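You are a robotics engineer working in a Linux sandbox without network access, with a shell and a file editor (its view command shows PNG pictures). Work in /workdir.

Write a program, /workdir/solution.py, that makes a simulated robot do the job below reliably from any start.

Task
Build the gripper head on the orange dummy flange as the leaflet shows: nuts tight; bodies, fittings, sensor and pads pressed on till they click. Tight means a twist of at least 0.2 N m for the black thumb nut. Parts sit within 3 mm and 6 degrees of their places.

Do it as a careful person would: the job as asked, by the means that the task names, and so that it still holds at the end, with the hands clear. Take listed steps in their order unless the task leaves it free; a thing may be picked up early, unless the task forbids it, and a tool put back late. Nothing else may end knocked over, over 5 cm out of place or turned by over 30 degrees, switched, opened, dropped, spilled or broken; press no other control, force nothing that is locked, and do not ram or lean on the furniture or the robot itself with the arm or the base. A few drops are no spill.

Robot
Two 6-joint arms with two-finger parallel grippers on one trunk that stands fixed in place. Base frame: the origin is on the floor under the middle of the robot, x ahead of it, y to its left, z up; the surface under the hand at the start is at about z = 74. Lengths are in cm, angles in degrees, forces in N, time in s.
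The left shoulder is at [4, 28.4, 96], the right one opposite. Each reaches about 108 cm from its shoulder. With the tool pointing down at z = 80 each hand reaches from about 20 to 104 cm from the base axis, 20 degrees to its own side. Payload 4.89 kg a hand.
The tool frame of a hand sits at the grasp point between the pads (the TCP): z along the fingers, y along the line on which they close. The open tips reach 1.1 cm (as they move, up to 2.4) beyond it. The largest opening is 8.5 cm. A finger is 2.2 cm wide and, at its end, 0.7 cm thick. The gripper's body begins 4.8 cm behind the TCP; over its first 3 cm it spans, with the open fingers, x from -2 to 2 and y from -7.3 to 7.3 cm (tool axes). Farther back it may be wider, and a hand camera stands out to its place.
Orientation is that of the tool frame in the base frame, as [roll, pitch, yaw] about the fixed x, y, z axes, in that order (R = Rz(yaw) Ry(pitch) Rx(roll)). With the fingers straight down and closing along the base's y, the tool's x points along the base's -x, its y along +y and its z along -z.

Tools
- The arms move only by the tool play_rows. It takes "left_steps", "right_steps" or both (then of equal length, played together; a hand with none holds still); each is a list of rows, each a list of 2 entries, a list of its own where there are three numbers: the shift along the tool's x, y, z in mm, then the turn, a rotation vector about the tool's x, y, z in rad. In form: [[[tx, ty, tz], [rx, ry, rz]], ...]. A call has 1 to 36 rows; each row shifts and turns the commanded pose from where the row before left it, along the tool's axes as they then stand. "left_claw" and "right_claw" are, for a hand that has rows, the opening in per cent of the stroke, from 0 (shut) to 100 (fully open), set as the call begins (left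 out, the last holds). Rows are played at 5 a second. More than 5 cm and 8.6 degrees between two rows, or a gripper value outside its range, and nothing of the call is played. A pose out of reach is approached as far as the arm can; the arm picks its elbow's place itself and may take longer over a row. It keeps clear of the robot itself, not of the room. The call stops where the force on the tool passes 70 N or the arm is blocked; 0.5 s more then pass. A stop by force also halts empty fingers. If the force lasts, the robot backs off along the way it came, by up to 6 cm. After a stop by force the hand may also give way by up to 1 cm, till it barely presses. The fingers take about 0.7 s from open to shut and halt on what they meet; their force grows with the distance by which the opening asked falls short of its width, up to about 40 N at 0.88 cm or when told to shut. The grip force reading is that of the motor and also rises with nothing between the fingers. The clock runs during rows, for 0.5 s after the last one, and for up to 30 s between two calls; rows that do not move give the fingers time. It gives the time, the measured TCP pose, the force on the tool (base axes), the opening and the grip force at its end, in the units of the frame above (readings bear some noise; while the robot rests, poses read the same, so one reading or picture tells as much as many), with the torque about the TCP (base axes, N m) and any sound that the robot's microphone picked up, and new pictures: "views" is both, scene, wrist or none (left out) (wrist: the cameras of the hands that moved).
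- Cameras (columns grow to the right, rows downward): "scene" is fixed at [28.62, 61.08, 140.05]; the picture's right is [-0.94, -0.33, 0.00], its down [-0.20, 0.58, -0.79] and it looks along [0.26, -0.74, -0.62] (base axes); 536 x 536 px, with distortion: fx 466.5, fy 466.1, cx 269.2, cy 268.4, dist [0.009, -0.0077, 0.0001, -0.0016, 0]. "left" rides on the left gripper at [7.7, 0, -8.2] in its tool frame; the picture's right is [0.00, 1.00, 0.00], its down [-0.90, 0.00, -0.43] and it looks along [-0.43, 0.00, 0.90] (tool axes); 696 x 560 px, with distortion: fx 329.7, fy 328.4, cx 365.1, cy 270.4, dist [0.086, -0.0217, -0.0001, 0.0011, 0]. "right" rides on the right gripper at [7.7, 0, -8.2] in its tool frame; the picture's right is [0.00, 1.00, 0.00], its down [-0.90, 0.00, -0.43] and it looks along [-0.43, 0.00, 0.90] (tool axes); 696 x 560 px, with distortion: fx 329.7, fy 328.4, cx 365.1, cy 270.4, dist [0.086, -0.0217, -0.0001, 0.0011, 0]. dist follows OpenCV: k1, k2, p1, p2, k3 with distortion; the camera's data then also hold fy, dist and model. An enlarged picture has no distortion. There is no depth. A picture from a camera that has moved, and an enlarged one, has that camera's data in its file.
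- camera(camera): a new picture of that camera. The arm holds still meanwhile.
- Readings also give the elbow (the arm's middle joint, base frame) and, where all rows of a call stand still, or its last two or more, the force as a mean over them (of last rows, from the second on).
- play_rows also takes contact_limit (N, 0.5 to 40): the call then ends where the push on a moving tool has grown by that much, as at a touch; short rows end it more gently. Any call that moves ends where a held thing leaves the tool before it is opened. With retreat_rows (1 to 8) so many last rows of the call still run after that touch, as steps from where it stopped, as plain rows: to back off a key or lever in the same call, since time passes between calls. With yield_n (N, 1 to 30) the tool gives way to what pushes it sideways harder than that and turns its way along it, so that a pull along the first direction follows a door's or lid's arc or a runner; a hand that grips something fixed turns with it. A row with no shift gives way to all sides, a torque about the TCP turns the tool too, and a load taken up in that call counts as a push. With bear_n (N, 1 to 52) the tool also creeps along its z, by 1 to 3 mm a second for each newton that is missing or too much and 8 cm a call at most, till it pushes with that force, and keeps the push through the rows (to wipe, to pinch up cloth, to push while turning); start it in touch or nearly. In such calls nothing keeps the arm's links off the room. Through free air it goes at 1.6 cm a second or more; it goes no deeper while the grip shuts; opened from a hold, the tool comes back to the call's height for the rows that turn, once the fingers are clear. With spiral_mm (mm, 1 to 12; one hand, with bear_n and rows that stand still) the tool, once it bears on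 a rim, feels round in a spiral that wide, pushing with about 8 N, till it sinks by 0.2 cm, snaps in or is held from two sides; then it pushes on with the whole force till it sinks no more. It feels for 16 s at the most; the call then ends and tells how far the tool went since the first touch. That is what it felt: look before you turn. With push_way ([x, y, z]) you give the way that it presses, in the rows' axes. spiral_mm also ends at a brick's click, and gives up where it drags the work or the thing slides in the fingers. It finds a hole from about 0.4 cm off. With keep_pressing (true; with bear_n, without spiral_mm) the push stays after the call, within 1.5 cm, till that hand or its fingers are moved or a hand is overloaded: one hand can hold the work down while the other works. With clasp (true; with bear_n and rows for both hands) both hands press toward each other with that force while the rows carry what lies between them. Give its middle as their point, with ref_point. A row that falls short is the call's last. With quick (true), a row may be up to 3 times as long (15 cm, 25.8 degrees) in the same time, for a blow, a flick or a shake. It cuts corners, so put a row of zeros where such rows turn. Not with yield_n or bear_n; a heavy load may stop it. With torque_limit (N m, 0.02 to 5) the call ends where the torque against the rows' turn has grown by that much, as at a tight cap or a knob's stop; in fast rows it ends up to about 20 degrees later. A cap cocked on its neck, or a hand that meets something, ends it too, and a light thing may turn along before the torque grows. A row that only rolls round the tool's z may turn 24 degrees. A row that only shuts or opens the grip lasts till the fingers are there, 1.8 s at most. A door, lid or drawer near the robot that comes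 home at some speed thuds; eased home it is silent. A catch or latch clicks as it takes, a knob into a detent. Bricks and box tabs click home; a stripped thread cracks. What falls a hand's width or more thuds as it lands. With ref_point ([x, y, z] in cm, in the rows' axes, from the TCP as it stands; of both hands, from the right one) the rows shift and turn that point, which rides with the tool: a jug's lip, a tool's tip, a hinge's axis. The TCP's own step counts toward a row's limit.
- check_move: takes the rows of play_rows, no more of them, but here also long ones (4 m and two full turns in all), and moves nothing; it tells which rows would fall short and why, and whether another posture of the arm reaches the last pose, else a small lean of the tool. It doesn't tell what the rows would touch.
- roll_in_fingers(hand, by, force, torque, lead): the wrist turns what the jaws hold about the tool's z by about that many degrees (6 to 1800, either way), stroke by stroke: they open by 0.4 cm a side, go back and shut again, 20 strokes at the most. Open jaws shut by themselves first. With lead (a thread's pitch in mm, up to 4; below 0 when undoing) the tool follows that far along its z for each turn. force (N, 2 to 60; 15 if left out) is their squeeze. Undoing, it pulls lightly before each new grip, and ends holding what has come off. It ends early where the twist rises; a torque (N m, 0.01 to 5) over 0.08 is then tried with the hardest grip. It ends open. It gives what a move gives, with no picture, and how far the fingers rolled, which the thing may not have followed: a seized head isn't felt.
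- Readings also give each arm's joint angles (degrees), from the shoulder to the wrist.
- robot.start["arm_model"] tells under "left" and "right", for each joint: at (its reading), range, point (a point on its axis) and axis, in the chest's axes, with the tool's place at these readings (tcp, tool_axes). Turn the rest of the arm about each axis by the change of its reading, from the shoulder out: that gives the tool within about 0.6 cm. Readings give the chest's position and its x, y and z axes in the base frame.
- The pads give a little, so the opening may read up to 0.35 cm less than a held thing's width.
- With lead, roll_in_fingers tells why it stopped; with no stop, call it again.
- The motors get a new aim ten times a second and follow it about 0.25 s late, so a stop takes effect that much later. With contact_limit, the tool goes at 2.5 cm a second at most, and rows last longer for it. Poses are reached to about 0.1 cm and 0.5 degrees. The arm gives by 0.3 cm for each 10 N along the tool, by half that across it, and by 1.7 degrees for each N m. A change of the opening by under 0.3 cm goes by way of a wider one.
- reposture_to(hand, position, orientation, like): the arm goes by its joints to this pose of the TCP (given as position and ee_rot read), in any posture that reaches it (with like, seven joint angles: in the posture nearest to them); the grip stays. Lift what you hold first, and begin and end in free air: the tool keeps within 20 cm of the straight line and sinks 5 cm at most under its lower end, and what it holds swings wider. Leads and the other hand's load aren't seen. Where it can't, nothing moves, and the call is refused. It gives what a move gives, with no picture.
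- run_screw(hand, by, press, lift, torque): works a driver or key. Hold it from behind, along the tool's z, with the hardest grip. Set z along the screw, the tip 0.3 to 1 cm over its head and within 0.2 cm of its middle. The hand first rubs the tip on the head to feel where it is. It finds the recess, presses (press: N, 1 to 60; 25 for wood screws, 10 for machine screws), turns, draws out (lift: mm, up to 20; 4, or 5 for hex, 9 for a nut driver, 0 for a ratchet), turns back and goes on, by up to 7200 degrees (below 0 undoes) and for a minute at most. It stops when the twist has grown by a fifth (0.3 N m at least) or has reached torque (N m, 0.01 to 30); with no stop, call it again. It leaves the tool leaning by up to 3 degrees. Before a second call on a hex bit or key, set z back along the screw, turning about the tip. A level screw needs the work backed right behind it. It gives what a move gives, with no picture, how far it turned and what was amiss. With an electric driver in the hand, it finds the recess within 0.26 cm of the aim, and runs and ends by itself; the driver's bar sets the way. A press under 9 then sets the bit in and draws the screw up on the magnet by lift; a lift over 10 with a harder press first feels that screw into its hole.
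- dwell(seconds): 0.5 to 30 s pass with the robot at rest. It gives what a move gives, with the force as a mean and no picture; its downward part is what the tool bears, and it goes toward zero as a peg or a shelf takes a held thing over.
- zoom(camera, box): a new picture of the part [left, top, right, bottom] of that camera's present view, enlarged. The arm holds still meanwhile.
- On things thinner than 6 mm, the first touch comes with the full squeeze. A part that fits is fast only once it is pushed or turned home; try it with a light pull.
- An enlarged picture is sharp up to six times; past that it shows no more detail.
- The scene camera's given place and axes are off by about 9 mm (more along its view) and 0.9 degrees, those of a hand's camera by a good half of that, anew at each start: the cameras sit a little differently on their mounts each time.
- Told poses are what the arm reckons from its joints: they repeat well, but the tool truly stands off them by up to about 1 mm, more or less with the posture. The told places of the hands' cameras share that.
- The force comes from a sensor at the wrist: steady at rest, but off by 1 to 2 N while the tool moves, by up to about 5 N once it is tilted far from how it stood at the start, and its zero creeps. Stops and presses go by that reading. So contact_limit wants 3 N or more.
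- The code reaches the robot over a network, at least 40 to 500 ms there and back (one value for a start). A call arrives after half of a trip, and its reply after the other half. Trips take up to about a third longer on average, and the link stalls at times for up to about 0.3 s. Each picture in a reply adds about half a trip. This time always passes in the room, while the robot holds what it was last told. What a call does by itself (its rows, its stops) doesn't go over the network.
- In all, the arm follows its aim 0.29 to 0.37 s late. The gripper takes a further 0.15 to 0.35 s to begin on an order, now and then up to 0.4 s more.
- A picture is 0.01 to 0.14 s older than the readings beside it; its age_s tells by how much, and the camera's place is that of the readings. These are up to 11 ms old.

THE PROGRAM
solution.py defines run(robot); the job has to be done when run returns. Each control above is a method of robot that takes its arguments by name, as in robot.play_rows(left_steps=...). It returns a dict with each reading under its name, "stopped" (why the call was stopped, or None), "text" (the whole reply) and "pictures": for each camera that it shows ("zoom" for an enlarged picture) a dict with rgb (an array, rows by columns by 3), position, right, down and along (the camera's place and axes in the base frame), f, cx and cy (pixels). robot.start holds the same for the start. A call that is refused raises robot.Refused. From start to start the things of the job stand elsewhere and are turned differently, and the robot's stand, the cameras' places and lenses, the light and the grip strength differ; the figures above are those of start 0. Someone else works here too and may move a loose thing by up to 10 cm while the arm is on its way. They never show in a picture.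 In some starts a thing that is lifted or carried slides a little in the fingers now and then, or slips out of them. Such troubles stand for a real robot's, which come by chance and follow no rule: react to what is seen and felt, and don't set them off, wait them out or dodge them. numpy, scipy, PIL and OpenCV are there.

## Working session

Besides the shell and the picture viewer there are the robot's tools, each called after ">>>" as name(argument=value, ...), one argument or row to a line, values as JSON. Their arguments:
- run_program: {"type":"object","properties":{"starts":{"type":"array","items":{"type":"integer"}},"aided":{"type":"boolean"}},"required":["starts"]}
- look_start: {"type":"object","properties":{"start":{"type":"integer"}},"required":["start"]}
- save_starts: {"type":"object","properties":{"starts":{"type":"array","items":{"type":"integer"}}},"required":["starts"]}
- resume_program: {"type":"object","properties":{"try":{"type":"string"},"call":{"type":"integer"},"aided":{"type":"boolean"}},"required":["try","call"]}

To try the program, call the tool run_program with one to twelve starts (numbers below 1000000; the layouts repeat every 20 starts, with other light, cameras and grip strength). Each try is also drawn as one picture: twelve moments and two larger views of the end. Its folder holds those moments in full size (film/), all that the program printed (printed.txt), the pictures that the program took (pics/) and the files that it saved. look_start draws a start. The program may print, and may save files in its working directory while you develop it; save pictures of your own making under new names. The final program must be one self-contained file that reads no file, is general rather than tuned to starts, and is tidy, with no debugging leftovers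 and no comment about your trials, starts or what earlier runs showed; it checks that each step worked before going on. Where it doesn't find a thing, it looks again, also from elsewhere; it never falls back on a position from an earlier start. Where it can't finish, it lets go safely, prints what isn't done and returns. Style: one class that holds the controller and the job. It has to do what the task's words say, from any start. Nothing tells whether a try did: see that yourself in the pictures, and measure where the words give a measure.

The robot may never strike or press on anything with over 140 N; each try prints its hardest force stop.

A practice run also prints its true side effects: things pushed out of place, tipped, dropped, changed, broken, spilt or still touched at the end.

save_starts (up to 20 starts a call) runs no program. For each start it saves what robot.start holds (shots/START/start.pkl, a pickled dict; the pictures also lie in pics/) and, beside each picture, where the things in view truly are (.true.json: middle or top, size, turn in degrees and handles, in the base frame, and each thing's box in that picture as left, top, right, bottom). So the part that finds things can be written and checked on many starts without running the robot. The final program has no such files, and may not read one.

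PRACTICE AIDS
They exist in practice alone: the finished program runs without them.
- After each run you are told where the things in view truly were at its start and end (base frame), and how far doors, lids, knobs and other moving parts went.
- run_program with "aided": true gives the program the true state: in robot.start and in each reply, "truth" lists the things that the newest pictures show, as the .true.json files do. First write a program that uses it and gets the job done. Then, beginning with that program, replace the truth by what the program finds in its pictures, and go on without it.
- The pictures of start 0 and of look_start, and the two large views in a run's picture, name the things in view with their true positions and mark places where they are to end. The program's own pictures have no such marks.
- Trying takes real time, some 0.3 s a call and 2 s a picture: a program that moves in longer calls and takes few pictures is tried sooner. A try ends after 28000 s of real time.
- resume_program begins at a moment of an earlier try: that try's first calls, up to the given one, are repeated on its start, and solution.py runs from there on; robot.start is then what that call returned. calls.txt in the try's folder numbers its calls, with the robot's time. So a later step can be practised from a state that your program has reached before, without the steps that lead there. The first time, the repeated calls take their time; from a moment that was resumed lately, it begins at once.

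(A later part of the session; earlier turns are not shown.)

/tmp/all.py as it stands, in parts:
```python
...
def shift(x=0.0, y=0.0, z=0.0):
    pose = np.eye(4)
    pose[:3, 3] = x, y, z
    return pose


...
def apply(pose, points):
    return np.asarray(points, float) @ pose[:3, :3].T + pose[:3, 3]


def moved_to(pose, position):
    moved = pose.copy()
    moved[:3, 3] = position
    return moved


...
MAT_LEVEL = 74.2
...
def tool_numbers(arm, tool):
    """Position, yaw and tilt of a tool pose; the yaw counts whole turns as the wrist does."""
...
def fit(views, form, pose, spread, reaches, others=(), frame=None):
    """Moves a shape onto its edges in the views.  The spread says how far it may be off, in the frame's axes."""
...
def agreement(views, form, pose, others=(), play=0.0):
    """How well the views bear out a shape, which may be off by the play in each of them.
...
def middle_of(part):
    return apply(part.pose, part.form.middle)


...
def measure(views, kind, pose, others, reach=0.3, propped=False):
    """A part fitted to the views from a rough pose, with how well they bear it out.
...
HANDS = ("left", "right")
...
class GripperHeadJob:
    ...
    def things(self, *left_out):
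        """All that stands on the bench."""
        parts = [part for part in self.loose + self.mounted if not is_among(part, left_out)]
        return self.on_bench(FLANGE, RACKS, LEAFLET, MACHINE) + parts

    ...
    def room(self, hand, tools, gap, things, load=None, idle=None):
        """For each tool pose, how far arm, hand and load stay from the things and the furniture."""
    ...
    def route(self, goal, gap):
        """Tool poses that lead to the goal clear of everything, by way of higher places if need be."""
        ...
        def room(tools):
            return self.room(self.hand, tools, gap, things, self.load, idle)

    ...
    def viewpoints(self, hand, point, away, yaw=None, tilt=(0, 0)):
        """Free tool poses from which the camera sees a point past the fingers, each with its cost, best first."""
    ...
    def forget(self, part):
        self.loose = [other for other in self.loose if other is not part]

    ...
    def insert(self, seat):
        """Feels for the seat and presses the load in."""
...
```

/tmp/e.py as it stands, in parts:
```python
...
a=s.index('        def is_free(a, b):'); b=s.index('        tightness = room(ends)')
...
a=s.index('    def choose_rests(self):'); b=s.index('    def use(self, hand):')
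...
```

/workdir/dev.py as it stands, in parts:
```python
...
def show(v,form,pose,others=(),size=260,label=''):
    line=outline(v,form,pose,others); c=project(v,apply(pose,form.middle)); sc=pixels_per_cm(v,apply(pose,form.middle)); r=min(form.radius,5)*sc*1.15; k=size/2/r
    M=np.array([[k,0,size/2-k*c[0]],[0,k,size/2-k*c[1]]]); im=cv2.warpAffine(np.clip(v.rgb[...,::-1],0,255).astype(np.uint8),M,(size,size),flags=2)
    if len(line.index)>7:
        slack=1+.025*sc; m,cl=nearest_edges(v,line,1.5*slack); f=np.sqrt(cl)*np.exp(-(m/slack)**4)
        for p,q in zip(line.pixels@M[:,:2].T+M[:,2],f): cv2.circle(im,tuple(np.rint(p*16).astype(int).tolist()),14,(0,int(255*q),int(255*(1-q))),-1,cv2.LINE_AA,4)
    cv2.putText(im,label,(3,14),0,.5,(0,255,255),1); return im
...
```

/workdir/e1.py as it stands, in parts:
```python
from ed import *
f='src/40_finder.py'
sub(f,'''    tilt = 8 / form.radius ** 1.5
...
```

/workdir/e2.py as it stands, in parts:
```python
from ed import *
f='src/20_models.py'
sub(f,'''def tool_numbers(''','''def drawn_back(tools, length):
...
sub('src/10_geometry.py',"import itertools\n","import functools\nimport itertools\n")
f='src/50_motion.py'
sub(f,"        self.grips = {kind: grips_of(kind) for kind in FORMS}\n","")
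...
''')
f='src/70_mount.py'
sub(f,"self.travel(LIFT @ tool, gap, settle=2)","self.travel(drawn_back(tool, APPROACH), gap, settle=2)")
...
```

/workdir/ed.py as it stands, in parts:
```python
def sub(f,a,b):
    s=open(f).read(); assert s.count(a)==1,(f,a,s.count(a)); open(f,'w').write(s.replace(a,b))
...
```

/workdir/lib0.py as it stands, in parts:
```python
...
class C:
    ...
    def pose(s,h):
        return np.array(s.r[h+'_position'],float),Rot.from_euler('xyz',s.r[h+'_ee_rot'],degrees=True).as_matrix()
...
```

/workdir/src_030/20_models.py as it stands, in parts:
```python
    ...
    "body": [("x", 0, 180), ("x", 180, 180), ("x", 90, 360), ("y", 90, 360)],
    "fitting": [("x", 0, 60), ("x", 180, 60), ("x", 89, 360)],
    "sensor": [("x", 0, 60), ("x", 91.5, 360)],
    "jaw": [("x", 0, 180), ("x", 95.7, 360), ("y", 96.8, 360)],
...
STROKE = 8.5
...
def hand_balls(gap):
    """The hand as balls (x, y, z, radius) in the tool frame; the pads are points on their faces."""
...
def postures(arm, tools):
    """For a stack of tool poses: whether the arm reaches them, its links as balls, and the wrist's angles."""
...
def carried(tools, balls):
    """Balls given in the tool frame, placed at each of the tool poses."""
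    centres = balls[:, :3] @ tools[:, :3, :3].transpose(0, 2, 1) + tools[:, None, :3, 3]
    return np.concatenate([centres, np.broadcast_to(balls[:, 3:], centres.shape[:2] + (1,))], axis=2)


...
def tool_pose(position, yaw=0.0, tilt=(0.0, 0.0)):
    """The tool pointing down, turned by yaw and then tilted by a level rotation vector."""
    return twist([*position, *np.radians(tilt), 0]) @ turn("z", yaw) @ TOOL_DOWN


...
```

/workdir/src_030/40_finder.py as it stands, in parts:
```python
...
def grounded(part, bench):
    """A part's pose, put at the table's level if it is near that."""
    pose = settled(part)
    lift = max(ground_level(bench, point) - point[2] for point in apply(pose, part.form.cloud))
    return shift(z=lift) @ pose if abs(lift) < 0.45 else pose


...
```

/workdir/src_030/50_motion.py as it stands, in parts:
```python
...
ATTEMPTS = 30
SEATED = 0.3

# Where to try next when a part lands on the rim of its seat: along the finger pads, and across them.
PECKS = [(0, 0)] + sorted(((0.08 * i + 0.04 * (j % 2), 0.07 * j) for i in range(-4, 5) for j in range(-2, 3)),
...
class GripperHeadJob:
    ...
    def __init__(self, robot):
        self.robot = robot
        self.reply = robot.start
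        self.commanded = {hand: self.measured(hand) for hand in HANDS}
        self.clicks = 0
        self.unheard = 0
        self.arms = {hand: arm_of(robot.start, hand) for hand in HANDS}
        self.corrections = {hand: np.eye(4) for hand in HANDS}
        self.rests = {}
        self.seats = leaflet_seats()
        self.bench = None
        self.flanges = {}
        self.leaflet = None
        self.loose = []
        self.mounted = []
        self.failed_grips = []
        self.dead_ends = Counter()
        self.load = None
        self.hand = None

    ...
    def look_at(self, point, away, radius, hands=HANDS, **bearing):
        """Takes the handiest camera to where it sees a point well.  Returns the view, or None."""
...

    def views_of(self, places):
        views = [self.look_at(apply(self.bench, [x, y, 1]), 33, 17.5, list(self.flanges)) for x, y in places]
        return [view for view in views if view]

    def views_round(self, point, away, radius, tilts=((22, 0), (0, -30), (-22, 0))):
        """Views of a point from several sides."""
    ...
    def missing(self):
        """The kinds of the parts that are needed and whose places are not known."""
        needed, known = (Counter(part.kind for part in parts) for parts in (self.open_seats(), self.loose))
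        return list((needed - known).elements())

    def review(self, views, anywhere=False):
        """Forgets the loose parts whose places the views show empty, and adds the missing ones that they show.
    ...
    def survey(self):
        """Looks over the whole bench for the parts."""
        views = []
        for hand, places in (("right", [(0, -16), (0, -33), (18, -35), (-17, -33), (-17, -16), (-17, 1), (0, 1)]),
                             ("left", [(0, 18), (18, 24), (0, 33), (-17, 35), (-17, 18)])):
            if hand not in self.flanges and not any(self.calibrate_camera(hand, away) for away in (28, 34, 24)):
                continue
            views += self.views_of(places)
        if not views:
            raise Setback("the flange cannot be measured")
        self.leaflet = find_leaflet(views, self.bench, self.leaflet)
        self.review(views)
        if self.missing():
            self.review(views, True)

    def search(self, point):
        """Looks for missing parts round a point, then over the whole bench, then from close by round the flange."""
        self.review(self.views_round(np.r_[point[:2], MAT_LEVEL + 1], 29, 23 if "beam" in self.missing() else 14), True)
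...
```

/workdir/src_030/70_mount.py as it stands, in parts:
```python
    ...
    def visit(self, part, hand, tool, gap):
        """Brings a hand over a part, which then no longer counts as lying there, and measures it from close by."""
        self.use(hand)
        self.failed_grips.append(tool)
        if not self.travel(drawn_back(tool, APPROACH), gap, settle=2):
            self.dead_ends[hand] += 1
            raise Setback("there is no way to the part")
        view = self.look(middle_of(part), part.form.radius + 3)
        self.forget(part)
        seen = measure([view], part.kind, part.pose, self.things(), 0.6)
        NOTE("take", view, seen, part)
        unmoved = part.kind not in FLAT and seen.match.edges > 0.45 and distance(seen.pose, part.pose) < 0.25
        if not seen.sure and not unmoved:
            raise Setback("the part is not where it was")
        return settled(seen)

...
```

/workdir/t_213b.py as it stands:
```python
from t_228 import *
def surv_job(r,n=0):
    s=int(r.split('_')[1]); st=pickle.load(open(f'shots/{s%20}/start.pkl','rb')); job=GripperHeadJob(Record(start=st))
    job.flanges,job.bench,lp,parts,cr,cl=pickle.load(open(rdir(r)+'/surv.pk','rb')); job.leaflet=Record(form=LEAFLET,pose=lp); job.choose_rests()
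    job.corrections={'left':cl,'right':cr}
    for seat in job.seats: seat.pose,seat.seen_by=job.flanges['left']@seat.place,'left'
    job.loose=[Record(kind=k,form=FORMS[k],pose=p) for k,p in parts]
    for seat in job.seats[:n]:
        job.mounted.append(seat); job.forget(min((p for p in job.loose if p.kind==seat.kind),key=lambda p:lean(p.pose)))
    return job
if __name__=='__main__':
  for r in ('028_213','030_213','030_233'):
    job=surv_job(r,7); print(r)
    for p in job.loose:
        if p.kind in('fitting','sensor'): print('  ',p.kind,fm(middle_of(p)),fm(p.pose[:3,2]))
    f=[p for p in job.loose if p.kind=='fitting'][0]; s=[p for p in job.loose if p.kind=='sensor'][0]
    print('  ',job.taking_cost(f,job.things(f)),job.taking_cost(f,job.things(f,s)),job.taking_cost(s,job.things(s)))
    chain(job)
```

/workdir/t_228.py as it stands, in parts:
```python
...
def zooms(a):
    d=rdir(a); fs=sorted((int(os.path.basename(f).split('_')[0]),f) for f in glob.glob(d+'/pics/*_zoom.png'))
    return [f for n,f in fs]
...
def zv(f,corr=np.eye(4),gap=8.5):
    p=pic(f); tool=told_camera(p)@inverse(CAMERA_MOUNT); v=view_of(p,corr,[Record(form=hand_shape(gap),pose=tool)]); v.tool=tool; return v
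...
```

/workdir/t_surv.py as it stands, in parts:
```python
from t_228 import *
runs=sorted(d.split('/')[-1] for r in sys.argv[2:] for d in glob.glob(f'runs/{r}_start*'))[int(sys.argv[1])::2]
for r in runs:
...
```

View /workdir/v/a.png

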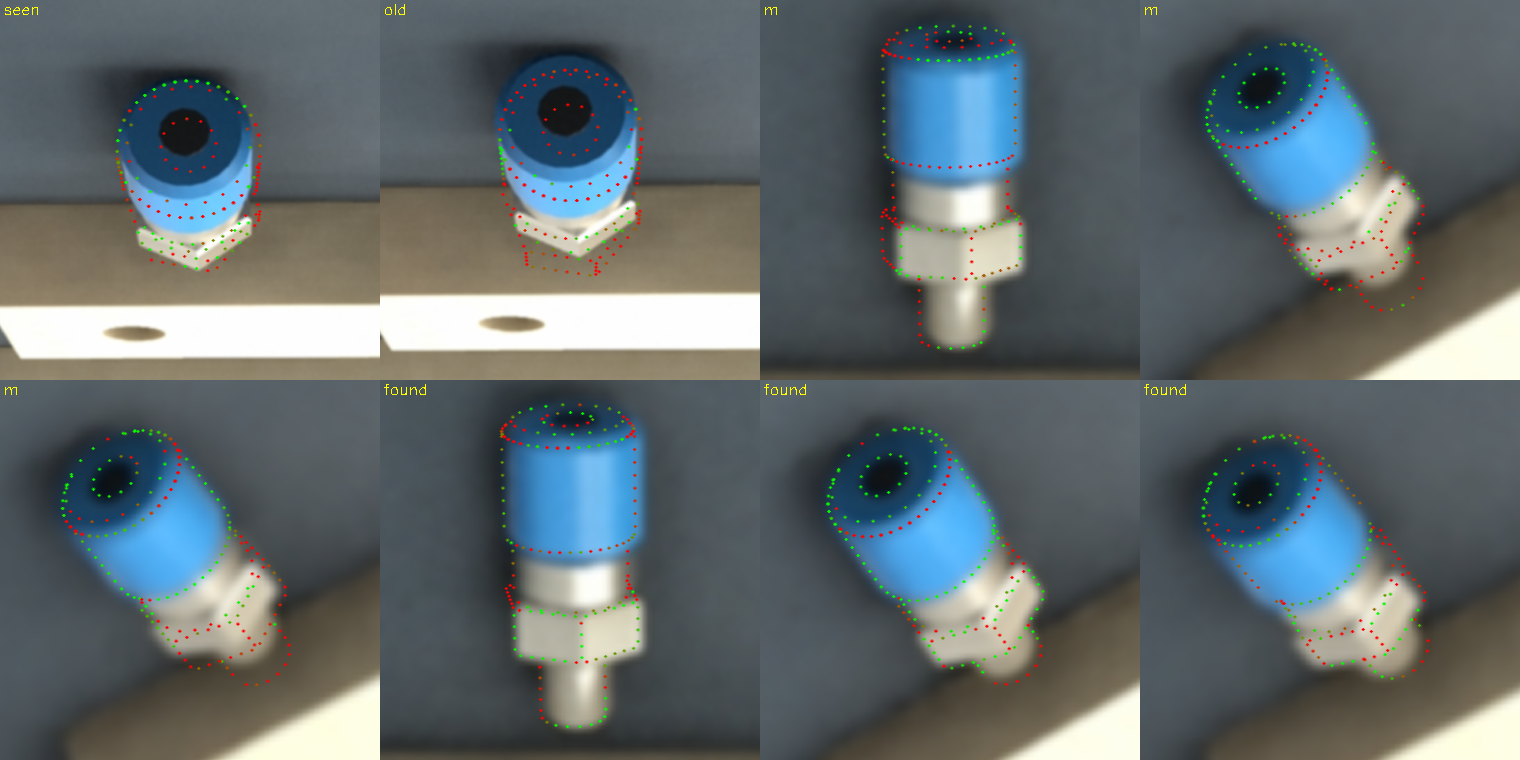

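```bash
cd /workdir && python - <<'EOF'
from ed import *
sub('src/20_models.py','''("x", 180, 60), ("x", 89, 360)],''','''("x", 180, 60), ("x", 89, 360), ("y", 92, 360)],''')
sub('src/20_models.py','''("x", 91.5, 360)],''','''("x", 91.5, 360), ("y", 93, 360)],''')
sub('src/40_finder.py','''    """A part's pose, put at the table's level if it is near that."""''','''    """A part's pose, put at the table's level if it is below or just above that."""''')
sub('src/40_finder.py','''if abs(lift) < 0.45 else pose''','''if lift > -0.45 else pose''')
sub('src/50_motion.py','''    def views_of(self, places):
        views = [self.look_at(apply(self.bench, [x, y, 1]), 33, 17.5, list(self.flanges)) for x, y in places]
''','''    def views_of(self, places):
        """Views of places on the bench: from above, and from another side after each survey that missed a part."""
        hands, tilt = list(self.flanges), SURVEY_TILTS[self.vain_surveys % len(SURVEY_TILTS)]
        views = [self.look_at(apply(self.bench, [x, y, 1]), 33, 17.5, hands, tilt=tilt) for x, y in places]
''')
sub('src/50_motion.py','''            self.review(views, True)

    def search''','''            self.review(views, True)
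        self.vain_surveys = self.vain_surveys + 1 if self.missing() else 0

    def search''')
sub('src/50_motion.py','''        self.dead_ends = Counter()
''','''        self.dead_ends = Counter()
        self.vain_surveys = 0
''')
sub('src/50_motion.py','''SEATED = 0.3
''','''SEATED = 0.3
SURVEY_TILTS = ((0, 0), (0, -25), (25, 0), (-25, 0), (0, 22))
''')
EOF
cat > /tmp/one.py <<'EOF'
import sys; sys.path.insert(0,'/workdir')
s=open('/workdir/t_surv.py').read().replace("[int(sys.argv[1])::2]","").replace("runs/{r}_start*","runs/{r}")
exec(s)
EOF
OMP_NUM_THREADS=1 python /tmp/one.py 0 030_start213 030_start233 028_start213;  OMP_NUM_THREADS=1 python t_213c.py
```

```text
028 213 [] bea 100/87/41 bod 100/86/39 fit 95/71/33 jaw 99/73/27 nut 99/80/28 pad 100/87/73 pla 99/96/84 sen 100/87/68
030 213 [] bea 100/88/43 bod 100/86/39 fit 95/71/34 jaw 99/74/27 nut 100/82/30 pad 100/88/72 pla 99/97/84 sen 100/83/65
030 233 [] bea 100/86/41 bod 100/78/23 fit 92/66/26 jaw 99/68/17 nut 99/75/18 pad 100/84/67 pla 99/89/76 sen 100/79/59
54 left [np.float64(0.15), np.float64(0.15)] [ 49.2 -43.2  82. ] [ -2.  -2. -46.]
(array([ 55.64, -43.41,  75.19]), array([-0.99,  0.02,  0.14]), {'edges': 0.37, 'explained': 0.52, 'length': 15.97, 'colours': 0.73, 'merit': -4.45}, np.False_)
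55 right [np.float64(0.1), np.float64(0.37)] [ 52.4 -42.4  95.7] [-1. -2. -0.]
56 left [np.float64(0.11), np.float64(0.07)] [ 41.2 -44.8  94.2] [-32.   0. -30.]
57 left [np.float64(0.32), np.float64(0.15)] [ 37.3 -40.6  95. ] [-33.  -2. -24.]
(array([ 56.68, -43.46,  74.91]), array([-0.99, -0.03, -0.14]), {'edges': 0.6, 'explained': 0.82, 'length': 52.74, 'colours': 0.96, 'merit': 11.58}, np.True_)
  found (array([ 56.83, -43.52,  75.09]), array([-1.  , -0.01, -0.06]), {'edges': 0.72, 'explained': 0.88, 'length': 51.17, 'colours': 0.94, 'merit': 17.37}, np.True_) 13.84577248141704
     fitting right cost 91 w 1.58/1.58 slopes 34,60 grip [-2.2  0.   3.6] 3s
```

```bash
cd /workdir && cat > t_213d.py <<'EOF'
from t_213b import *
job=surv_job('030_213',7); Z=zooms('030_213')
f=[p for p in job.loose if p.kind=='fitting'][0]; s=[p for p in job.loose if p.kind=='sensor'][0]
s.pose=moved_to(s.pose,[50,-6,s.pose[2,3]])
job.forget(f)
def m(p): return fm(middle_of(p)),fm(p.pose[:3,2]),{k:round(float(v),2) for k,v in vars(p.match).items()}
v=zv(Z[54],job.corrections['left'],3.4); print(m(Record(**vars(f),match=agreement([v],f.form,f.pose))))
ims=[show(v,f.form,f.pose,job.things(),380,'old')]
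for spread,reaches in (([.2,.2,.2,2,2,3],(.3,.3,.2,.15,.15)),([.2,.2,.2,2,2,3],(.7,.3,.2,.15,.15)),([1,1,.1,2.7,2.7,10],(.7,.3,.2,.15,.15)),([1,1,.1,2.7,2.7,10],(.3,.3,.2,.15,.15))):
    p=fit([v],f.form,f.pose,spread,reaches,job.things()); print(m(Record(form=f.form,pose=p,match=agreement([v],f.form,p,job.things())))); ims.append(show(v,f.form,p,job.things(),380,''))
cv2.imwrite('v/a.png',np.hstack(ims))
EOF
OMP_NUM_THREADS=1 python t_213d.py; python - <<'EOF'
import json
for t in json.load(open('/workdir/shots/13/pics/000_scene.true.json'))['things']:
    if 'fitting' in t['name']: print(t)
EOF
grep -n "MAT_LEVEL =" src/*.py
```

```text
(array([ 56.64, -43.39,  75.06]), array([-1.  , -0.01, -0.01]), {'edges': 0.2, 'explained': 0.32, 'length': 18.86, 'colours': 0.55, 'merit': -12.91})
(array([ 56.7 , -43.45,  74.92]), array([-0.99,  0.02,  0.11]), {'edges': 0.4, 'explained': 0.52, 'length': 16.17, 'colours': 0.74, 'merit': -4.33})
(array([ 56.77, -43.45,  74.72]), array([-1.,  0., -0.]), {'edges': 0.87, 'explained': 0.94, 'length': 18.67, 'colours': 0.96, 'merit': 13.05})
(array([ 56.7 , -43.45,  74.75]), array([-1.,  0., -0.]), {'edges': 0.87, 'explained': 0.94, 'length': 18.67, 'colours': 0.95, 'merit': 13.18})
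(array([ 55.95, -43.42,  75.11]), array([-0.99,  0.03,  0.13]), {'edges': 0.37, 'explained': 0.52, 'length': 15.96, 'colours': 0.73, 'merit': -4.38})
{'name': 'blue air fitting', 'centre': [49.4, -39.0, 76.1], 'size': [1.7, 1.6, 3.8], 'yaw': 5.0, 'tilt': 0, 'foot_top_z': [74.2, 78.0], 'box': [309, 155, 317, 170]}
{'name': 'blue air fitting', 'centre': [56.6, -43.5, 75.0], 'size': [1.7, 1.6, 3.8], 'yaw': -90.0, 'tilt': 90, 'foot_top_z': [73.8, 76.1], 'box': [279, 141, 296, 151]}
src/20_models.py:7:MAT_LEVEL = 74.2
```

```bash
cd /workdir && python - <<'EOF'
from ed import *
sub('src/70_mount.py','''        seen = measure([view], part.kind, part.pose, self.things(), 0.6)
''','''        fits = [measure([view], part.kind, part.pose, self.things(), reach) for reach in (0.6, 0.8)]
        seen = max(fits, key=lambda one: one.match.merit)
''')
EOF
cat > solution.py <<'EOF'
def run(robot):
    print(robot.start["text"])
EOF
cat t_all.py; cat /tmp/lay.txt; (OMP_NUM_THREADS=1 nohup python t_all.py $(cat /tmp/lay.txt) > o1.txt 2>&1 &)
```

```text
from dev import *
# t_all.py run_start ... : plans the whole job from the first state and checks every route
for a in sys.argv[1:]:
    n=min(int(re.search(r'state(\d+)',f)[1]) for f in glob.glob(rdir(a)+'/state*.pk')); job=state_job(a,n); lf=job.leaflet; job.leaflet=None; job.rests={}; job.choose_rests(); job.leaflet=lf
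    job.commanded=dict(job.rests); out=[]; t=time.time()
    for seat in job.seats:
        for k in range(4):
            pl=job.choose(seat)
            if not pl: out.append(seat.kind+' NONE'); break
            if pl.hand!=job.hand and distance(job.tool(),job.rests[job.hand])>2:
                if job.route(job.rests[job.hand],4) is None: out.append('NOREST')
                job.commanded[job.hand]=job.rests[job.hand]
            job.hand=pl.hand; g=drawn_back(pl.take,APPROACH); bad=' NOWAY'*(job.route(g,pl.opening) is None); job.forget(pl.part); job.commanded[pl.hand]=g
            job.load=Record(kind=pl.part.kind,form=pl.part.form,grip=pl.grip); g=shift(z=pl.goal.depth+3.6 if pl.goal is seat else 2)@pl.put
            bad+=' NOCARRY'*(job.route(g,pl.width) is None); job.load=None; job.commanded[pl.hand]=raised(pl.put,5)
            if bad or pl.cost>60 or pl.goal is not seat: out.append(f'{pl.part.kind} {pl.hand[0]}{pl.cost:.0f}/{slope(pl.take):.0f},{slope(pl.put):.0f}'+('' if pl.goal is seat else ' DET')+bad)
            if pl.goal is seat: break
            job.loose.append(pl.goal)
        job.mounted.append(seat)
    print(a,job.bench[:2,3].round(),[r[:2,3].astype(int).tolist() for r in job.rests.values()],round(time.time()-t),'|'.join(out),flush=True)
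023_120 023_142 018_64 017_106 017_108 015_50 021_152 019_134 019_136 021_158
018_61 018_63 019_125 019_127 018_69 019_131 023_153 021_155 021_137 023_159
```

>>> resume_program(
  try="030_start213",
  call=253,
)

```text
start 213: the program ran to its end; ended at 639 s after 0 calls; force stops 0; side effects: none; picture: runs/031_start213/film.png
truly, at the start (base frame, cm): brown adapter plate middle [49.2, 27.1, 74.6], turned -18.0 degrees; gripper beam middle [53.6, -10.8, 75.3], turned -90.0 degrees; steel jaw middle [66.4, -32.3, 76.5], turned -136.0 degrees; steel jaw middle [59.4, -5.5, 76.5], turned -67.0 degrees; steel jaw middle [48.0, -26.1, 76.5], turned 102.0 degrees; steel jaw middle [64.2, -49.7, 76.5], turned 44.0 degrees; black thumb nut middle [65.8, 16.0, 74.9], turned 164.0 degrees; black gripper body middle [46.8, -5.3, 75.7], turned -73.0 degrees; blue air fitting middle [49.4, -39.0, 76.1], turned 5.0 degrees; orange finger pad middle [55.2, -50.7, 75.3], turned -41.0 degrees; orange finger pad middle [54.2, -35.1, 75.3], turned 162.0 degrees; black thumb nut middle [72.9, -7.8, 74.9], turned -20.0 degrees; black gripper body middle [54.7, 15.2, 75.7], turned -31.0 degrees; blue air fitting middle [56.6, -43.5, 75.0], turned -90.0 degrees; orange finger pad middle [61.1, -15.8, 75.3], turned 10.0 degrees; orange finger pad middle [45.7, -15.8, 75.3], turned 97.0 degrees
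truly, at the end (base frame, cm): brown adapter plate middle [67.0, -12.0, 79.2], turned -90.0 degrees; gripper beam middle [67.0, -12.0, 80.7], turned -90.0 degrees; steel jaw middle [66.4, -32.3, 76.5], turned -136.0 degrees; steel jaw middle [59.4, -5.5, 76.5], turned -67.0 degrees; steel jaw middle [64.2, -49.7, 76.5], turned 44.0 degrees; black thumb nut middle [67.0, -14.8, 81.7], turned 129.0 degrees; black gripper body middle [67.0, -24.2, 82.5], turned -90.0 degrees; blue air fitting middle [67.0, -19.4, 81.9], turned 76.0 degrees; orange finger pad middle [55.2, -50.7, 75.3], turned -41.0 degrees; black thumb nut middle [67.0, -9.2, 81.7], turned -27.0 degrees; black gripper body middle [67.0, 0.2, 82.5], turned -90.0 degrees; blue air fitting middle [56.6, -43.5, 75.0], turned -90.0 degrees; orange finger pad middle [61.1, -15.8, 75.3], turned 10.0 degrees; yellow sensor middle [49.9, -6.1, 77.3], turned -135.0 degrees
time_s: 639.2
left_position: [46.21, -41.07, 94.75]
left_ee_rot: [-180.0, 19.5, 148.4]
left_wrist_force: [0.4, 1.2, -0.2]
left_ft_torque: [-0.16, 0.01, -0.02]
left_finger_gap: 8.52
left_grip_force: 0.1
left_joint angles: [58.1, 57.9, 0.0, 38.0, 113.5, 98.6, 25.1]
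left_elbow: [24.39, 11.1, 118.6]
left hand out of reach, approached as far as the arm can: row 1 (row 1: the arm would meet the other arm; short by 3.3 cm and 1.0 degrees)
right_position: [43.13, -40.03, 124.01]
right_ee_rot: [-179.9, -0.1, -179.9]
right_wrist_force: [-1.1, -0.1, 0.4]
right_ft_torque: [0.01, -0.14, -0.01]
right_finger_gap: 8.52
right_grip_force: 0.1
right_joint angles: [-18.0, -17.4, 0.0, 90.1, 72.6, 90.1, -18.1]
right_elbow: [-5.89, -37.38, 136.48]
left joints allow a turn about the tool's z of: [200.0, -150.0]
chest position: [0.0, -0.0, 96.02]
chest axes: [[1.0, 0.0, 0.0], [0.0, 1.0, 0.0], [0.0, 0.0, 1.0]]
```

```bash
cd /workdir && sed -n 98,243p src/20_models.py; cat > t_213e.py <<'EOF'
from t_213b import *
job=surv_job('030_213',7); Z=zooms('030_213')
print({h:fm(r[:3,3]) for h,r in job.rests.items()})
T=shift(46.21,-41.07,94.75); T[:3,:3]=Rotation.from_euler('xyz',[-180,19.5,148.4],degrees=True).as_matrix()
idle=tool_pose([43.13,-40.03,124.01])
def apart(T):
    posture=postures(job.arms['left'],T[None]); body=carried(T[None],hand_balls(STROKE)[-7:])
    theirs=np.concatenate([postures(job.arms['right'],idle[None]).balls,carried(idle[None],np.r_[hand_balls(STROKE)[-7:],[[0,0,-4,7]]])],axis=1)[0]
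    mine=np.concatenate([body,posture.balls[:,:17]],axis=1)[0]
    d=np.linalg.norm(mine[:,None,:3]-theirs[:,:3],axis=2)-mine[:,3:]-theirs[:,3]; i,j=np.unravel_index(d.argmin(),d.shape); return round(d.min(),1),i,fm(mine[i],1),j,fm(theirs[j],1)
print(apart(T)); 
for k in (54,56,57,58,59): print(k,apart(zv(Z[k]).tool))
job.hand='left'; job.commanded={'left':zv(Z[56]).tool,'right':idle}
r=job.route(job.rests['left'],8.5)
for t in r[:12]: print(fm(t[:3,3],1),apart(t))
EOF
OMP_NUM_THREADS=1 python t_213e.py; cat o1.txt
```

```text
# ------------------------------------------------------------------------------------ the hand and arm

STROKE = 8.5
TOOL_DOWN = turn("y", 180)
CAMERA_MOUNT = shift(7.67, 0, -8.1) @ turn("z", 90) @ turn("x", -25.5)
STAND = shape([region(-30, 17, -56, 56, 0, 80)], step=60)


def tip_reach(gap):
    """How far the finger tips stand beyond the TCP at an opening; the fingers swing on links."""
    return float(np.sqrt(5.75 ** 2 - (gap / 2 - 0.57) ** 2) - 3.3)


def hand_shape(gap):
    """The hand as its own camera sees it, a little larger than it is."""
    tip, pieces = tip_reach(gap), [block(5, 15, -12, -5.8)]
    for side in BOTH:
        inner = gap / 2 - 0.06
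        pieces += [solid(rectangle(2.5, 2.0, tip - 4, 0, side * (inner + 1.0)),
                         rectangle(2.5, 1.1, tip + 0.15, 0, side * (inner + 0.55)), None),
                   block(4.2, 4.2, -9, tip - 3.7, y=side * (inner + 1.8))]
    return shape(pieces, step=5)


def hand_balls(gap):
    """The hand as balls (x, y, z, radius) in the tool frame; the pads are points on their faces."""
    tip, half = tip_reach(gap), gap / 2
    finger = [(x, half + y, tip - z, 0) for x in np.linspace(-1.1, 1.1, 5) for y in (0, 0.75)
              for z in (0, 0.5, 1.1, 1.8, 2.7, 3.6)]
    finger += [(x, half + y, tip - z, 0.6) for x in (-0.4, 0.4) for y, z in ((0.65, 2.2), (0.8, 3.2))]
    finger += [(x, half + y, tip - z, 0.75) for x in (-1.25, 0, 1.25) for y, z in ((0.8, 4.5), (1.7, 4.7), (2.5, 5.1))]
    finger += [(x, half / 2 + 1, tip / 2 - 6.1, 1) for x in (-1, 1)]
    finger += [(0, half / 2 + 4.2, tip - 7.3, 1.4), (0, 5.8, 1.8 * tip - 10.7, 1.4), (0, 2.5, -8.6, 2.5)]
    box = [(-4.3, y, z, 1.45) for y in (-0.9, 0.9) for z in (-9, -10.8)]
    body = [(0, 0, -10.3, 4.1), (0, 0, -13.5, 4.4), (0, 0, -17, 4.4), (0, 0, -21, 4.4), (0, 0, -26.2, 4.4),
            (8.3, 0, -9.4, 2.4), (5.5, 0, -11, 1.6)]
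    return np.vstack([finger, np.array(finger) * [1, -1, 1, 1], box, body])


def arm_of(start, hand):
    """The lengths of an arm, from the robot's model of it."""
    model = start["arm_model"][hand]
    points = np.array(model["point"]) @ np.array(start["chest axes"]) + start["chest position"]
    across = np.array(model["axis"][1]) @ np.array(start["chest axes"])
    offsets = (points - points[0]) @ across
    flat = points - offsets[:, None] * across
    tcp = np.array(model["tcp"]) @ np.array(start["chest axes"]) + start["chest position"]
    pointing = np.array(model["tool_axes"])[2] @ np.array(start["chest axes"])
    length = abs((tcp - points[5]) @ pointing)
    return Record(base=points[0], upper=np.linalg.norm(flat[3] - flat[0]), fore=np.linalg.norm(flat[4] - flat[3]),
                  shoulder=offsets[1], offset=offsets[5], hand=length,
                  wrist=np.linalg.norm(tcp - length * pointing - points[5]))


def postures(arm, tools):
    """For a stack of tool poses: whether the arm reaches them, its links as balls, and the wrist's angles."""
    pointing = tools[:, :3, 2]
    centre = tools[:, :3, 3] - arm.hand * pointing
    offset = centre - arm.base
    radius = np.maximum(np.hypot(offset[:, 0], offset[:, 1]), 20)
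    swing = np.arctan2(offset[:, 1], offset[:, 0]) - np.arcsin(arm.offset / radius)
    ahead = np.c_[np.cos(swing), np.sin(swing), 0 * swing]
    across = np.cross(UP, ahead)
    link = unit(np.cross(pointing, across))
    wrist = centre - arm.wrist * link - arm.offset * across
    out, up = np.einsum("ij,ij->i", wrist - arm.base, ahead), wrist[:, 2] - arm.base[2]
    cosine = (out ** 2 + up ** 2 - arm.upper ** 2 - arm.fore ** 2) / (2 * arm.upper * arm.fore)
    bend = np.arccos(np.clip(cosine, -1, 1))
    rise = np.arctan2(up, out) + np.arctan2(arm.fore * np.sin(bend), arm.upper + arm.fore * np.cos(bend))
    elbow = arm.base + arm.upper * (np.cos(rise)[:, None] * ahead + np.sin(rise)[:, None] * UP)
    spin = np.degrees(np.arctan2(-np.einsum("ij,ij->i", tools[:, :3, 1], link),
                                 -np.einsum("ij,ij->i", tools[:, :3, 0], link)))
    reached = ((bend > np.radians(16)) & (bend < np.radians(153)) & (np.abs(spin) < 168) & (out > 8)
               & (np.abs(np.einsum("ij,ij->i", pointing, across)) < 0.88) & (rise < np.radians(175)))
    inward = np.sign(arm.offset) * across
    links = [(elbow + (wrist - elbow) * t, 4.0) for t in np.linspace(0, 1, 9)]
    links += [(wrist + k * inward, 4.2) for k in (-2, 3, 8, 12.5)]
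    links += [(centre - k * link, 4.2) for k in (0, 4, 8, 12)]
    links += [(elbow + k * inward, 5.8) for k in (2, 8, 14)]
    links += [(arm.base + arm.shoulder * across + (elbow - arm.base) * t, 5.5) for t in np.linspace(0, 0.9, 7)]
    links += [(arm.base + 0 * elbow + k * UP, 6.5) for k in (-12, -6, 1)]
    balls = np.stack([np.c_[place, np.full(len(tools), size)] for place, size in links], axis=1)
    return Record(reached=reached, balls=balls, spin=spin, swing=np.degrees(swing), bend=np.degrees(bend))


def carried(tools, balls):
    """Balls given in the tool frame, placed at each of the tool poses."""
    centres = balls[:, :3] @ tools[:, :3, :3].transpose(0, 2, 1) + tools[:, None, :3, 3]
    return np.concatenate([centres, np.broadcast_to(balls[:, 3:], centres.shape[:2] + (1,))], axis=2)


def balls_apart(some, others):
    """For each row, the least gap between two sets of balls."""
    centres = np.linalg.norm(some[:, :, None, :3] - others[:, None, :, :3], axis=3)
    return (centres - some[:, :, None, 3] - others[:, None, :, 3]).min(axis=(1, 2))


def clearance(balls, things, most=3.0):
    """For each row of balls, how near it comes to any of the things."""
    flat = balls.reshape(-1, 4)
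    free = np.full(len(flat), float(most))
    x, y, z, radius = np.ascontiguousarray(flat.T)
    reach = radius + most
    for thing in things:
        corners = apply(thing.pose, thing.form.corners)
        low, high = corners.min(0), corners.max(0)
        near = np.flatnonzero((z - reach < high[2]) & (y + reach > low[1]) & (y - reach < high[1]))
        near = near[(x[near] + reach[near] > low[0]) & (x[near] - reach[near] < high[0])]
        for chunk in np.array_split(near, 1 + len(near) // 20000) if len(near) else ():
            gaps = outside(thing.form, apply(inverse(thing.pose), flat[chunk, :3])) - radius[chunk]
            free[chunk] = np.minimum(free[chunk], gaps)
    return free.reshape(balls.shape[:-1]).min(axis=-1)


def tool_pose(position, yaw=0.0, tilt=(0.0, 0.0)):
    """The tool pointing down, turned by yaw and then tilted by a level rotation vector."""
    return twist([*position, *np.radians(tilt), 0]) @ turn("z", yaw) @ TOOL_DOWN


def drawn_back(tools, length):
    """Tool poses moved back along their fingers."""
    return tools @ shift(z=-length)


def raised(tools, length):
    """Tool poses moved up as steeply as they can go along their finger pads."""
    moved = tools.copy()
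    moved[..., :3, 3] += length * unit(UP - tools[..., :3, 1] * tools[..., 2:3, 1])
    return moved


def tool_numbers(arm, tool):
    """Position, yaw and tilt of a tool pose; the yaw counts whole turns as the wrist does."""
    axis = np.cross(-UP, tool[:3, 2])
    tilt = unit(axis)[:2] * np.arccos(np.clip(-tool[2, 2], -1, 1))
    yaw = heading(inverse(twist([0, 0, 0, *tilt, 0])) @ tool @ TOOL_DOWN)
    posture = postures(arm, tool[None])
    yaw += 360 * round((posture.swing[0] + posture.spin[0] - yaw) / 360)
    return np.r_[tool[:3, 3], yaw, np.degrees(tilt)]


def sweep(start, end, step=1.5, degrees=5.0):
    """The tool poses on the way between two sets of tool numbers, the first left out."""
    way = end - start
    count = int(np.ceil(max(np.linalg.norm(way[:3]) / step, np.linalg.norm(way[3:]) / degrees, 1)))
    return np.array([tool_pose(q[:3], q[3], q[4:]) for q in start + way * np.arange(1, count + 1)[:, None] / count])
{'left': array([ 50.,  40., 124.]), 'right': array([ 50., -40., 124.])}
(np.float64(-1.2), np.int64(4), array([ 38.8, -36.5, 119.4,   4.4]), np.int64(37), array([ 43.1, -40. , 128. ,   7. ]))
54 (np.float64(7.7), np.int64(23), array([ 27.1, -32.8,  93.4,   4.2]), np.int64(20), array([ 10.3, -28.9,  96. ,   5.5]))
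56 (np.float64(7.4), np.int64(16), array([ 39.4, -29.8, 113. ,   4.2]), np.int64(37), array([ 43.1, -40. , 128. ,   7. ]))
57 (np.float64(7.5), np.int64(4), array([ 26.6, -39.6, 118.8,   4.4]), np.int64(37), array([ 43.1, -40. , 128. ,   7. ]))
58 (np.float64(4.7), np.int64(23), array([ 19.3, -20.9, 109.7,   4.2]), np.int64(22), array([  6.6, -27.7, 108.2,   5.5]))
59 (np.float64(7.4), np.int64(4), array([ 45.9, -23.7, 119.1,   4.4]), np.int64(37), array([ 43.1, -40. , 128. ,   7. ]))
[ 41.2 -44.8  93. ] (np.float64(8.4), np.int64(16), array([ 39.4, -29.8, 111.7,   4.2]), np.int64(37), array([ 43.1, -40. , 128. ,   7. ]))
[ 41.5 -41.6  94.2] (np.float64(6.6), np.int64(4), array([ 28.9, -41.6, 117.1,   4.4]), np.int64(37), array([ 43.1, -40. , 128. ,   7. ]))
[ 41.9 -38.3  95.4] (np.float64(5.1), np.int64(4), array([ 29.7, -38.3, 118.6,   4.4]), np.int64(37), array([ 43.1, -40. , 128. ,   7. ]))
[ 42.2 -35.   96.6] (np.float64(4.3), np.int64(4), array([ 30.5, -35.1, 120. ,   4.4]), np.int64(37), array([ 43.1, -40. , 128. ,   7. ]))
[ 42.6 -31.8  97.8] (np.float64(4.4), np.int64(4), array([ 31.3, -31.8, 121.4,   4.4]), np.int64(37), array([ 43.1, -40. , 128. ,   7. ]))
[ 42.9 -28.5  99. ] (np.float64(5.3), np.int64(4), array([ 32.2, -28.5, 122.9,   4.4]), np.int64(37), array([ 43.1, -40. , 128. ,   7. ]))
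[ 43.2 -25.2 100.2] (np.float64(6.9), np.int64(4), array([ 33. , -25.3, 124.3,   4.4]), np.int64(37), array([ 43.1, -40. , 128. ,   7. ]))
[ 43.6 -22.  101.3] (np.float64(9.0), np.int64(4), array([ 33.8, -22. , 125.7,   4.4]), np.int64(37), array([ 43.1, -40. , 128. ,   7. ]))
[ 43.9 -18.7 102.5] (np.float64(11.5), np.int64(4), array([ 34.6, -18.7, 127. ,   4.4]), np.int64(37), array([ 43.1, -40. , 128. ,   7. ]))
[ 44.3 -15.5 103.7] (np.float64(14.3), np.int64(3), array([ 37.2, -15.5, 123.5,   4.4]), np.int64(37), array([ 43.1, -40. , 128. ,   7. ]))
[ 44.6 -12.2 104.9] (np.float64(17.1), np.int64(3), array([ 37.9, -12.2, 124.8,   4.4]), np.int64(37), array([ 43.1, -40. , 128. ,   7. ]))
[ 44.9  -8.9 106.1] (np.float64(20.1), np.int64(3), array([ 38.7,  -8.9, 126.2,   4.4]), np.int64(37), array([ 43.1, -40. , 128. ,   7. ]))
023_120 [ 62. -12.] [[50, 40], [50, -40]] 58 
023_142 [ 47. -12.] [[50, 40], [50, -40]] 35 
018_64 [ 67. -22.] [[50, 40], [50, -40]] 62 
017_106 [ 62. -12.] [[50, 40], [50, -40]] 82 
017_108 [ 62. -22.] [[50, 40], [50, -40]] 77 fitting r92/10,0 DET|pad r116/0,0 DET|pad r87/60,30
015_50 [ 77. -12.] [[50, 40], [50, -40]] 47 sensor r143/16,17 DET|sensor r75/61,30|pad r86/15,15
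021_152 [ 57. -22.] [[50, 40], [50, -40]] 63 
019_134 [ 47. -12.] [[50, 40], [50, -40]] 53 
```

```bash
cd /workdir && cat >> t_213e.py <<'EOF'
print('---'); job.rests['right']=idle
pt=np.array([49.2,-43.2,MAT_LEVEL+1])
for h in HANDS:
    for c,t in job.viewpoints(h,pt,29,tilt=(-22,0))[:3]:
        print(h,c,fm(t[:3,3],1),fm(tool_numbers(job.arms[h],t)[3:],0),apart(t) if h=='left' else '')
        if h=='left':
            r=job.route(t,8.5)
            if r is not None:
                for q in r: print('     ',fm(q[:3,3],1),fm(tool_numbers(job.arms[h],q)[3:],0),apart(q)[:2])
print(fm(tool_numbers(job.arms['left'],T),0))
EOF
OMP_NUM_THREADS=1 python t_213e.py | sed -n '/---/,$p'
```

```text
---
left 0.0 [ 51.8 -37.   94.8] [-32. -22.  -0.] (np.float64(6.5), np.int64(4), array([ 51.8, -27.2, 119.1,   4.4]), np.int64(37), array([ 43.1, -40. , 128. ,   7. ]))
      [ 40.  -43.2  93.6] [-32.   0. -30.] (np.float64(8.0), np.int64(23))
      [ 38.7 -41.7  93. ] [-32.   0. -30.] (np.float64(6.4), np.int64(23))
      [ 39.4 -39.6  93. ] [-32.  -4. -25.] (np.float64(7.3), np.int64(4))
      [ 40.  -37.6  93. ] [-32.  -7. -20.] (np.float64(5.6), np.int64(4))
      [ 40.6 -35.6  93. ] [-32. -11. -15.] (np.float64(5.2), np.int64(4))
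      [ 41.2 -33.5  93. ] [-32. -15. -10.] (np.float64(6.3), np.int64(4))
      [ 41.9 -31.5  93. ] [-32. -18.  -5.] (np.float64(8.5), np.int64(4))
      [ 42.5 -29.5  93. ] [-32. -22.  -0.] (np.float64(11.6), np.int64(4))
      [ 44.8 -31.4  93.5] [-32. -22.  -0.] (np.float64(9.8), np.int64(4))
      [ 47.2 -33.2  93.9] [-32. -22.  -0.] (np.float64(8.3), np.int64(4))
      [ 49.5 -35.1  94.4] [-32. -22.  -0.] (np.float64(7.2), np.int64(4))
      [ 51.8 -37.   94.8] [-32. -22.  -0.] (np.float64(6.5), np.int64(4))
left 9.0 [ 50.7 -38.   95.3] [-62. -22.  -0.] (np.float64(5.0), np.int64(4), array([ 50.7, -28.2, 119.5,   4.4]), np.int64(37), array([ 43.1, -40. , 128. ,   7. ]))
      [ 40.  -43.2  93.6] [-32.   0. -30.] (np.float64(8.0), np.int64(23))
      [ 38.7 -41.7  93. ] [-32.   0. -30.] (np.float64(6.4), np.int64(23))
      [ 39.1 -40.   93. ] [-36.  -3. -26.] (np.float64(7.8), np.int64(4))
      [ 39.5 -38.4  93. ] [-40.  -6. -21.] (np.float64(6.1), np.int64(4))
      [ 39.9 -36.8  93. ] [-44.  -9. -17.] (np.float64(5.3), np.int64(4))
      [ 40.3 -35.1  93. ] [-49. -13. -13.] (np.float64(5.5), np.int64(4))
      [ 40.7 -33.5  93. ] [-53. -16.  -9.] (np.float64(6.6), np.int64(4))
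      [ 41.1 -31.9  93. ] [-57. -19.  -4.] (np.float64(8.5), np.int64(4))
      [ 41.5 -30.2  93. ] [-62. -22.  -0.] (np.float64(11.0), np.int64(4))
      [ 43.8 -32.2  93.6] [-62. -22.  -0.] (np.float64(9.0), np.int64(4))
      [ 46.1 -34.1  94.1] [-62. -22.  -0.] (np.float64(7.2), np.int64(4))
      [ 48.4 -36.1  94.7] [-62. -22.  -0.] (np.float64(5.9), np.int64(4))
      [ 50.7 -38.   95.3] [-62. -22.  -0.] (np.float64(5.0), np.int64(4))
left 9.0 [ 52.3 -35.6  94.3] [ -2. -22.  -0.] (np.float64(8.0), np.int64(4), array([ 52.3, -25.8, 118.6,   4.4]), np.int64(37), array([ 43.1, -40. , 128. ,   7. ]))
      [ 40.  -43.2  93.6] [-32.   0. -30.] (np.float64(8.0), np.int64(23))
      [ 38.7 -41.7  93. ] [-32.   0. -30.] (np.float64(6.4), np.int64(23))
      [ 39.3 -39.8  93. ] [-27.  -3. -26.] (np.float64(7.7), np.int64(4))
      [ 39.9 -37.8  93. ] [-23.  -6. -21.] (np.float64(6.0), np.int64(4))
      [ 40.5 -35.9  93. ] [-19.  -9. -17.] (np.float64(5.4), np.int64(4))
      [ 41. -34.  93.] [-14. -13. -13.] (np.float64(5.9), np.int64(4))
      [ 41.6 -32.1  93. ] [-10. -16.  -9.] (np.float64(7.4), np.int64(4))
      [ 42.2 -30.2  93. ] [ -6. -19.  -4.] (np.float64(9.8), np.int64(4))
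      [ 42.8 -28.3  93. ] [ -2. -22.  -0.] (np.float64(12.7), np.int64(4))
      [ 45.2 -30.1  93.3] [ -2. -22.  -0.] (np.float64(11.0), np.int64(4))
      [ 47.5 -31.9  93.6] [ -2. -22.  -0.] (np.float64(9.6), np.int64(4))
      [ 49.9 -33.8  94. ] [ -2. -22.  -0.] (np.float64(8.6), np.int64(4))
      [ 52.3 -35.6  94.3] [ -2. -22.  -0.] (np.float64(8.0), np.int64(4))
right 0.0 [ 52.3 -35.5  94.3] [ -1. -22.  -0.] 
right 9.0 [ 51.9 -37.   94.8] [-31. -22.  -0.] 
right 9.0 [ 51.9 -34.1  93.7] [ 29. -22.  -0.] 
[ 46. -41.  95. -32. -10. -17.]
```

```bash
cd /workdir && cat >> t_213e.py <<'EOF'
print('===')
for k in (54,56,57,58,59):
    t=zv(Z[k]).tool; p=postures(job.arms['left'],t[None]); print(k,p.reached,p.bend,p.spin,job.room('left',t[None],8.5,job.things(),None,idle))
print(postures(job.arms['left'],T[None]).bend)
EOF
OMP_NUM_THREADS=1 python t_213e.py | sed -n '/===/,$p'; cat o1.txt
```

```text
===
54 [ True] [33.204] [52.721] [3.]
56 [ True] [16.23] [31.679] [3.]
57 [ True] [43.387] [30.99] [3.]
58 [ True] [71.663] [58.521] [2.737]
59 [ True] [64.265] [18.655] [3.]
[38.096]
023_120 [ 62. -12.] [[50, 40], [50, -40]] 58 
023_142 [ 47. -12.] [[50, 40], [50, -40]] 35 
018_64 [ 67. -22.] [[50, 40], [50, -40]] 62 
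017_106 [ 62. -12.] [[50, 40], [50, -40]] 82 
017_108 [ 62. -22.] [[50, 40], [50, -40]] 77 fitting r92/10,0 DET|pad r116/0,0 DET|pad r87/60,30
015_50 [ 77. -12.] [[50, 40], [50, -40]] 47 sensor r143/16,17 DET|sensor r75/61,30|pad r86/15,15
021_152 [ 57. -22.] [[50, 40], [50, -40]] 63 
019_134 [ 47. -12.] [[50, 40], [50, -40]] 53 
019_136 [ 87. -12.] [[50, 40], [50, -40]] 27 
```

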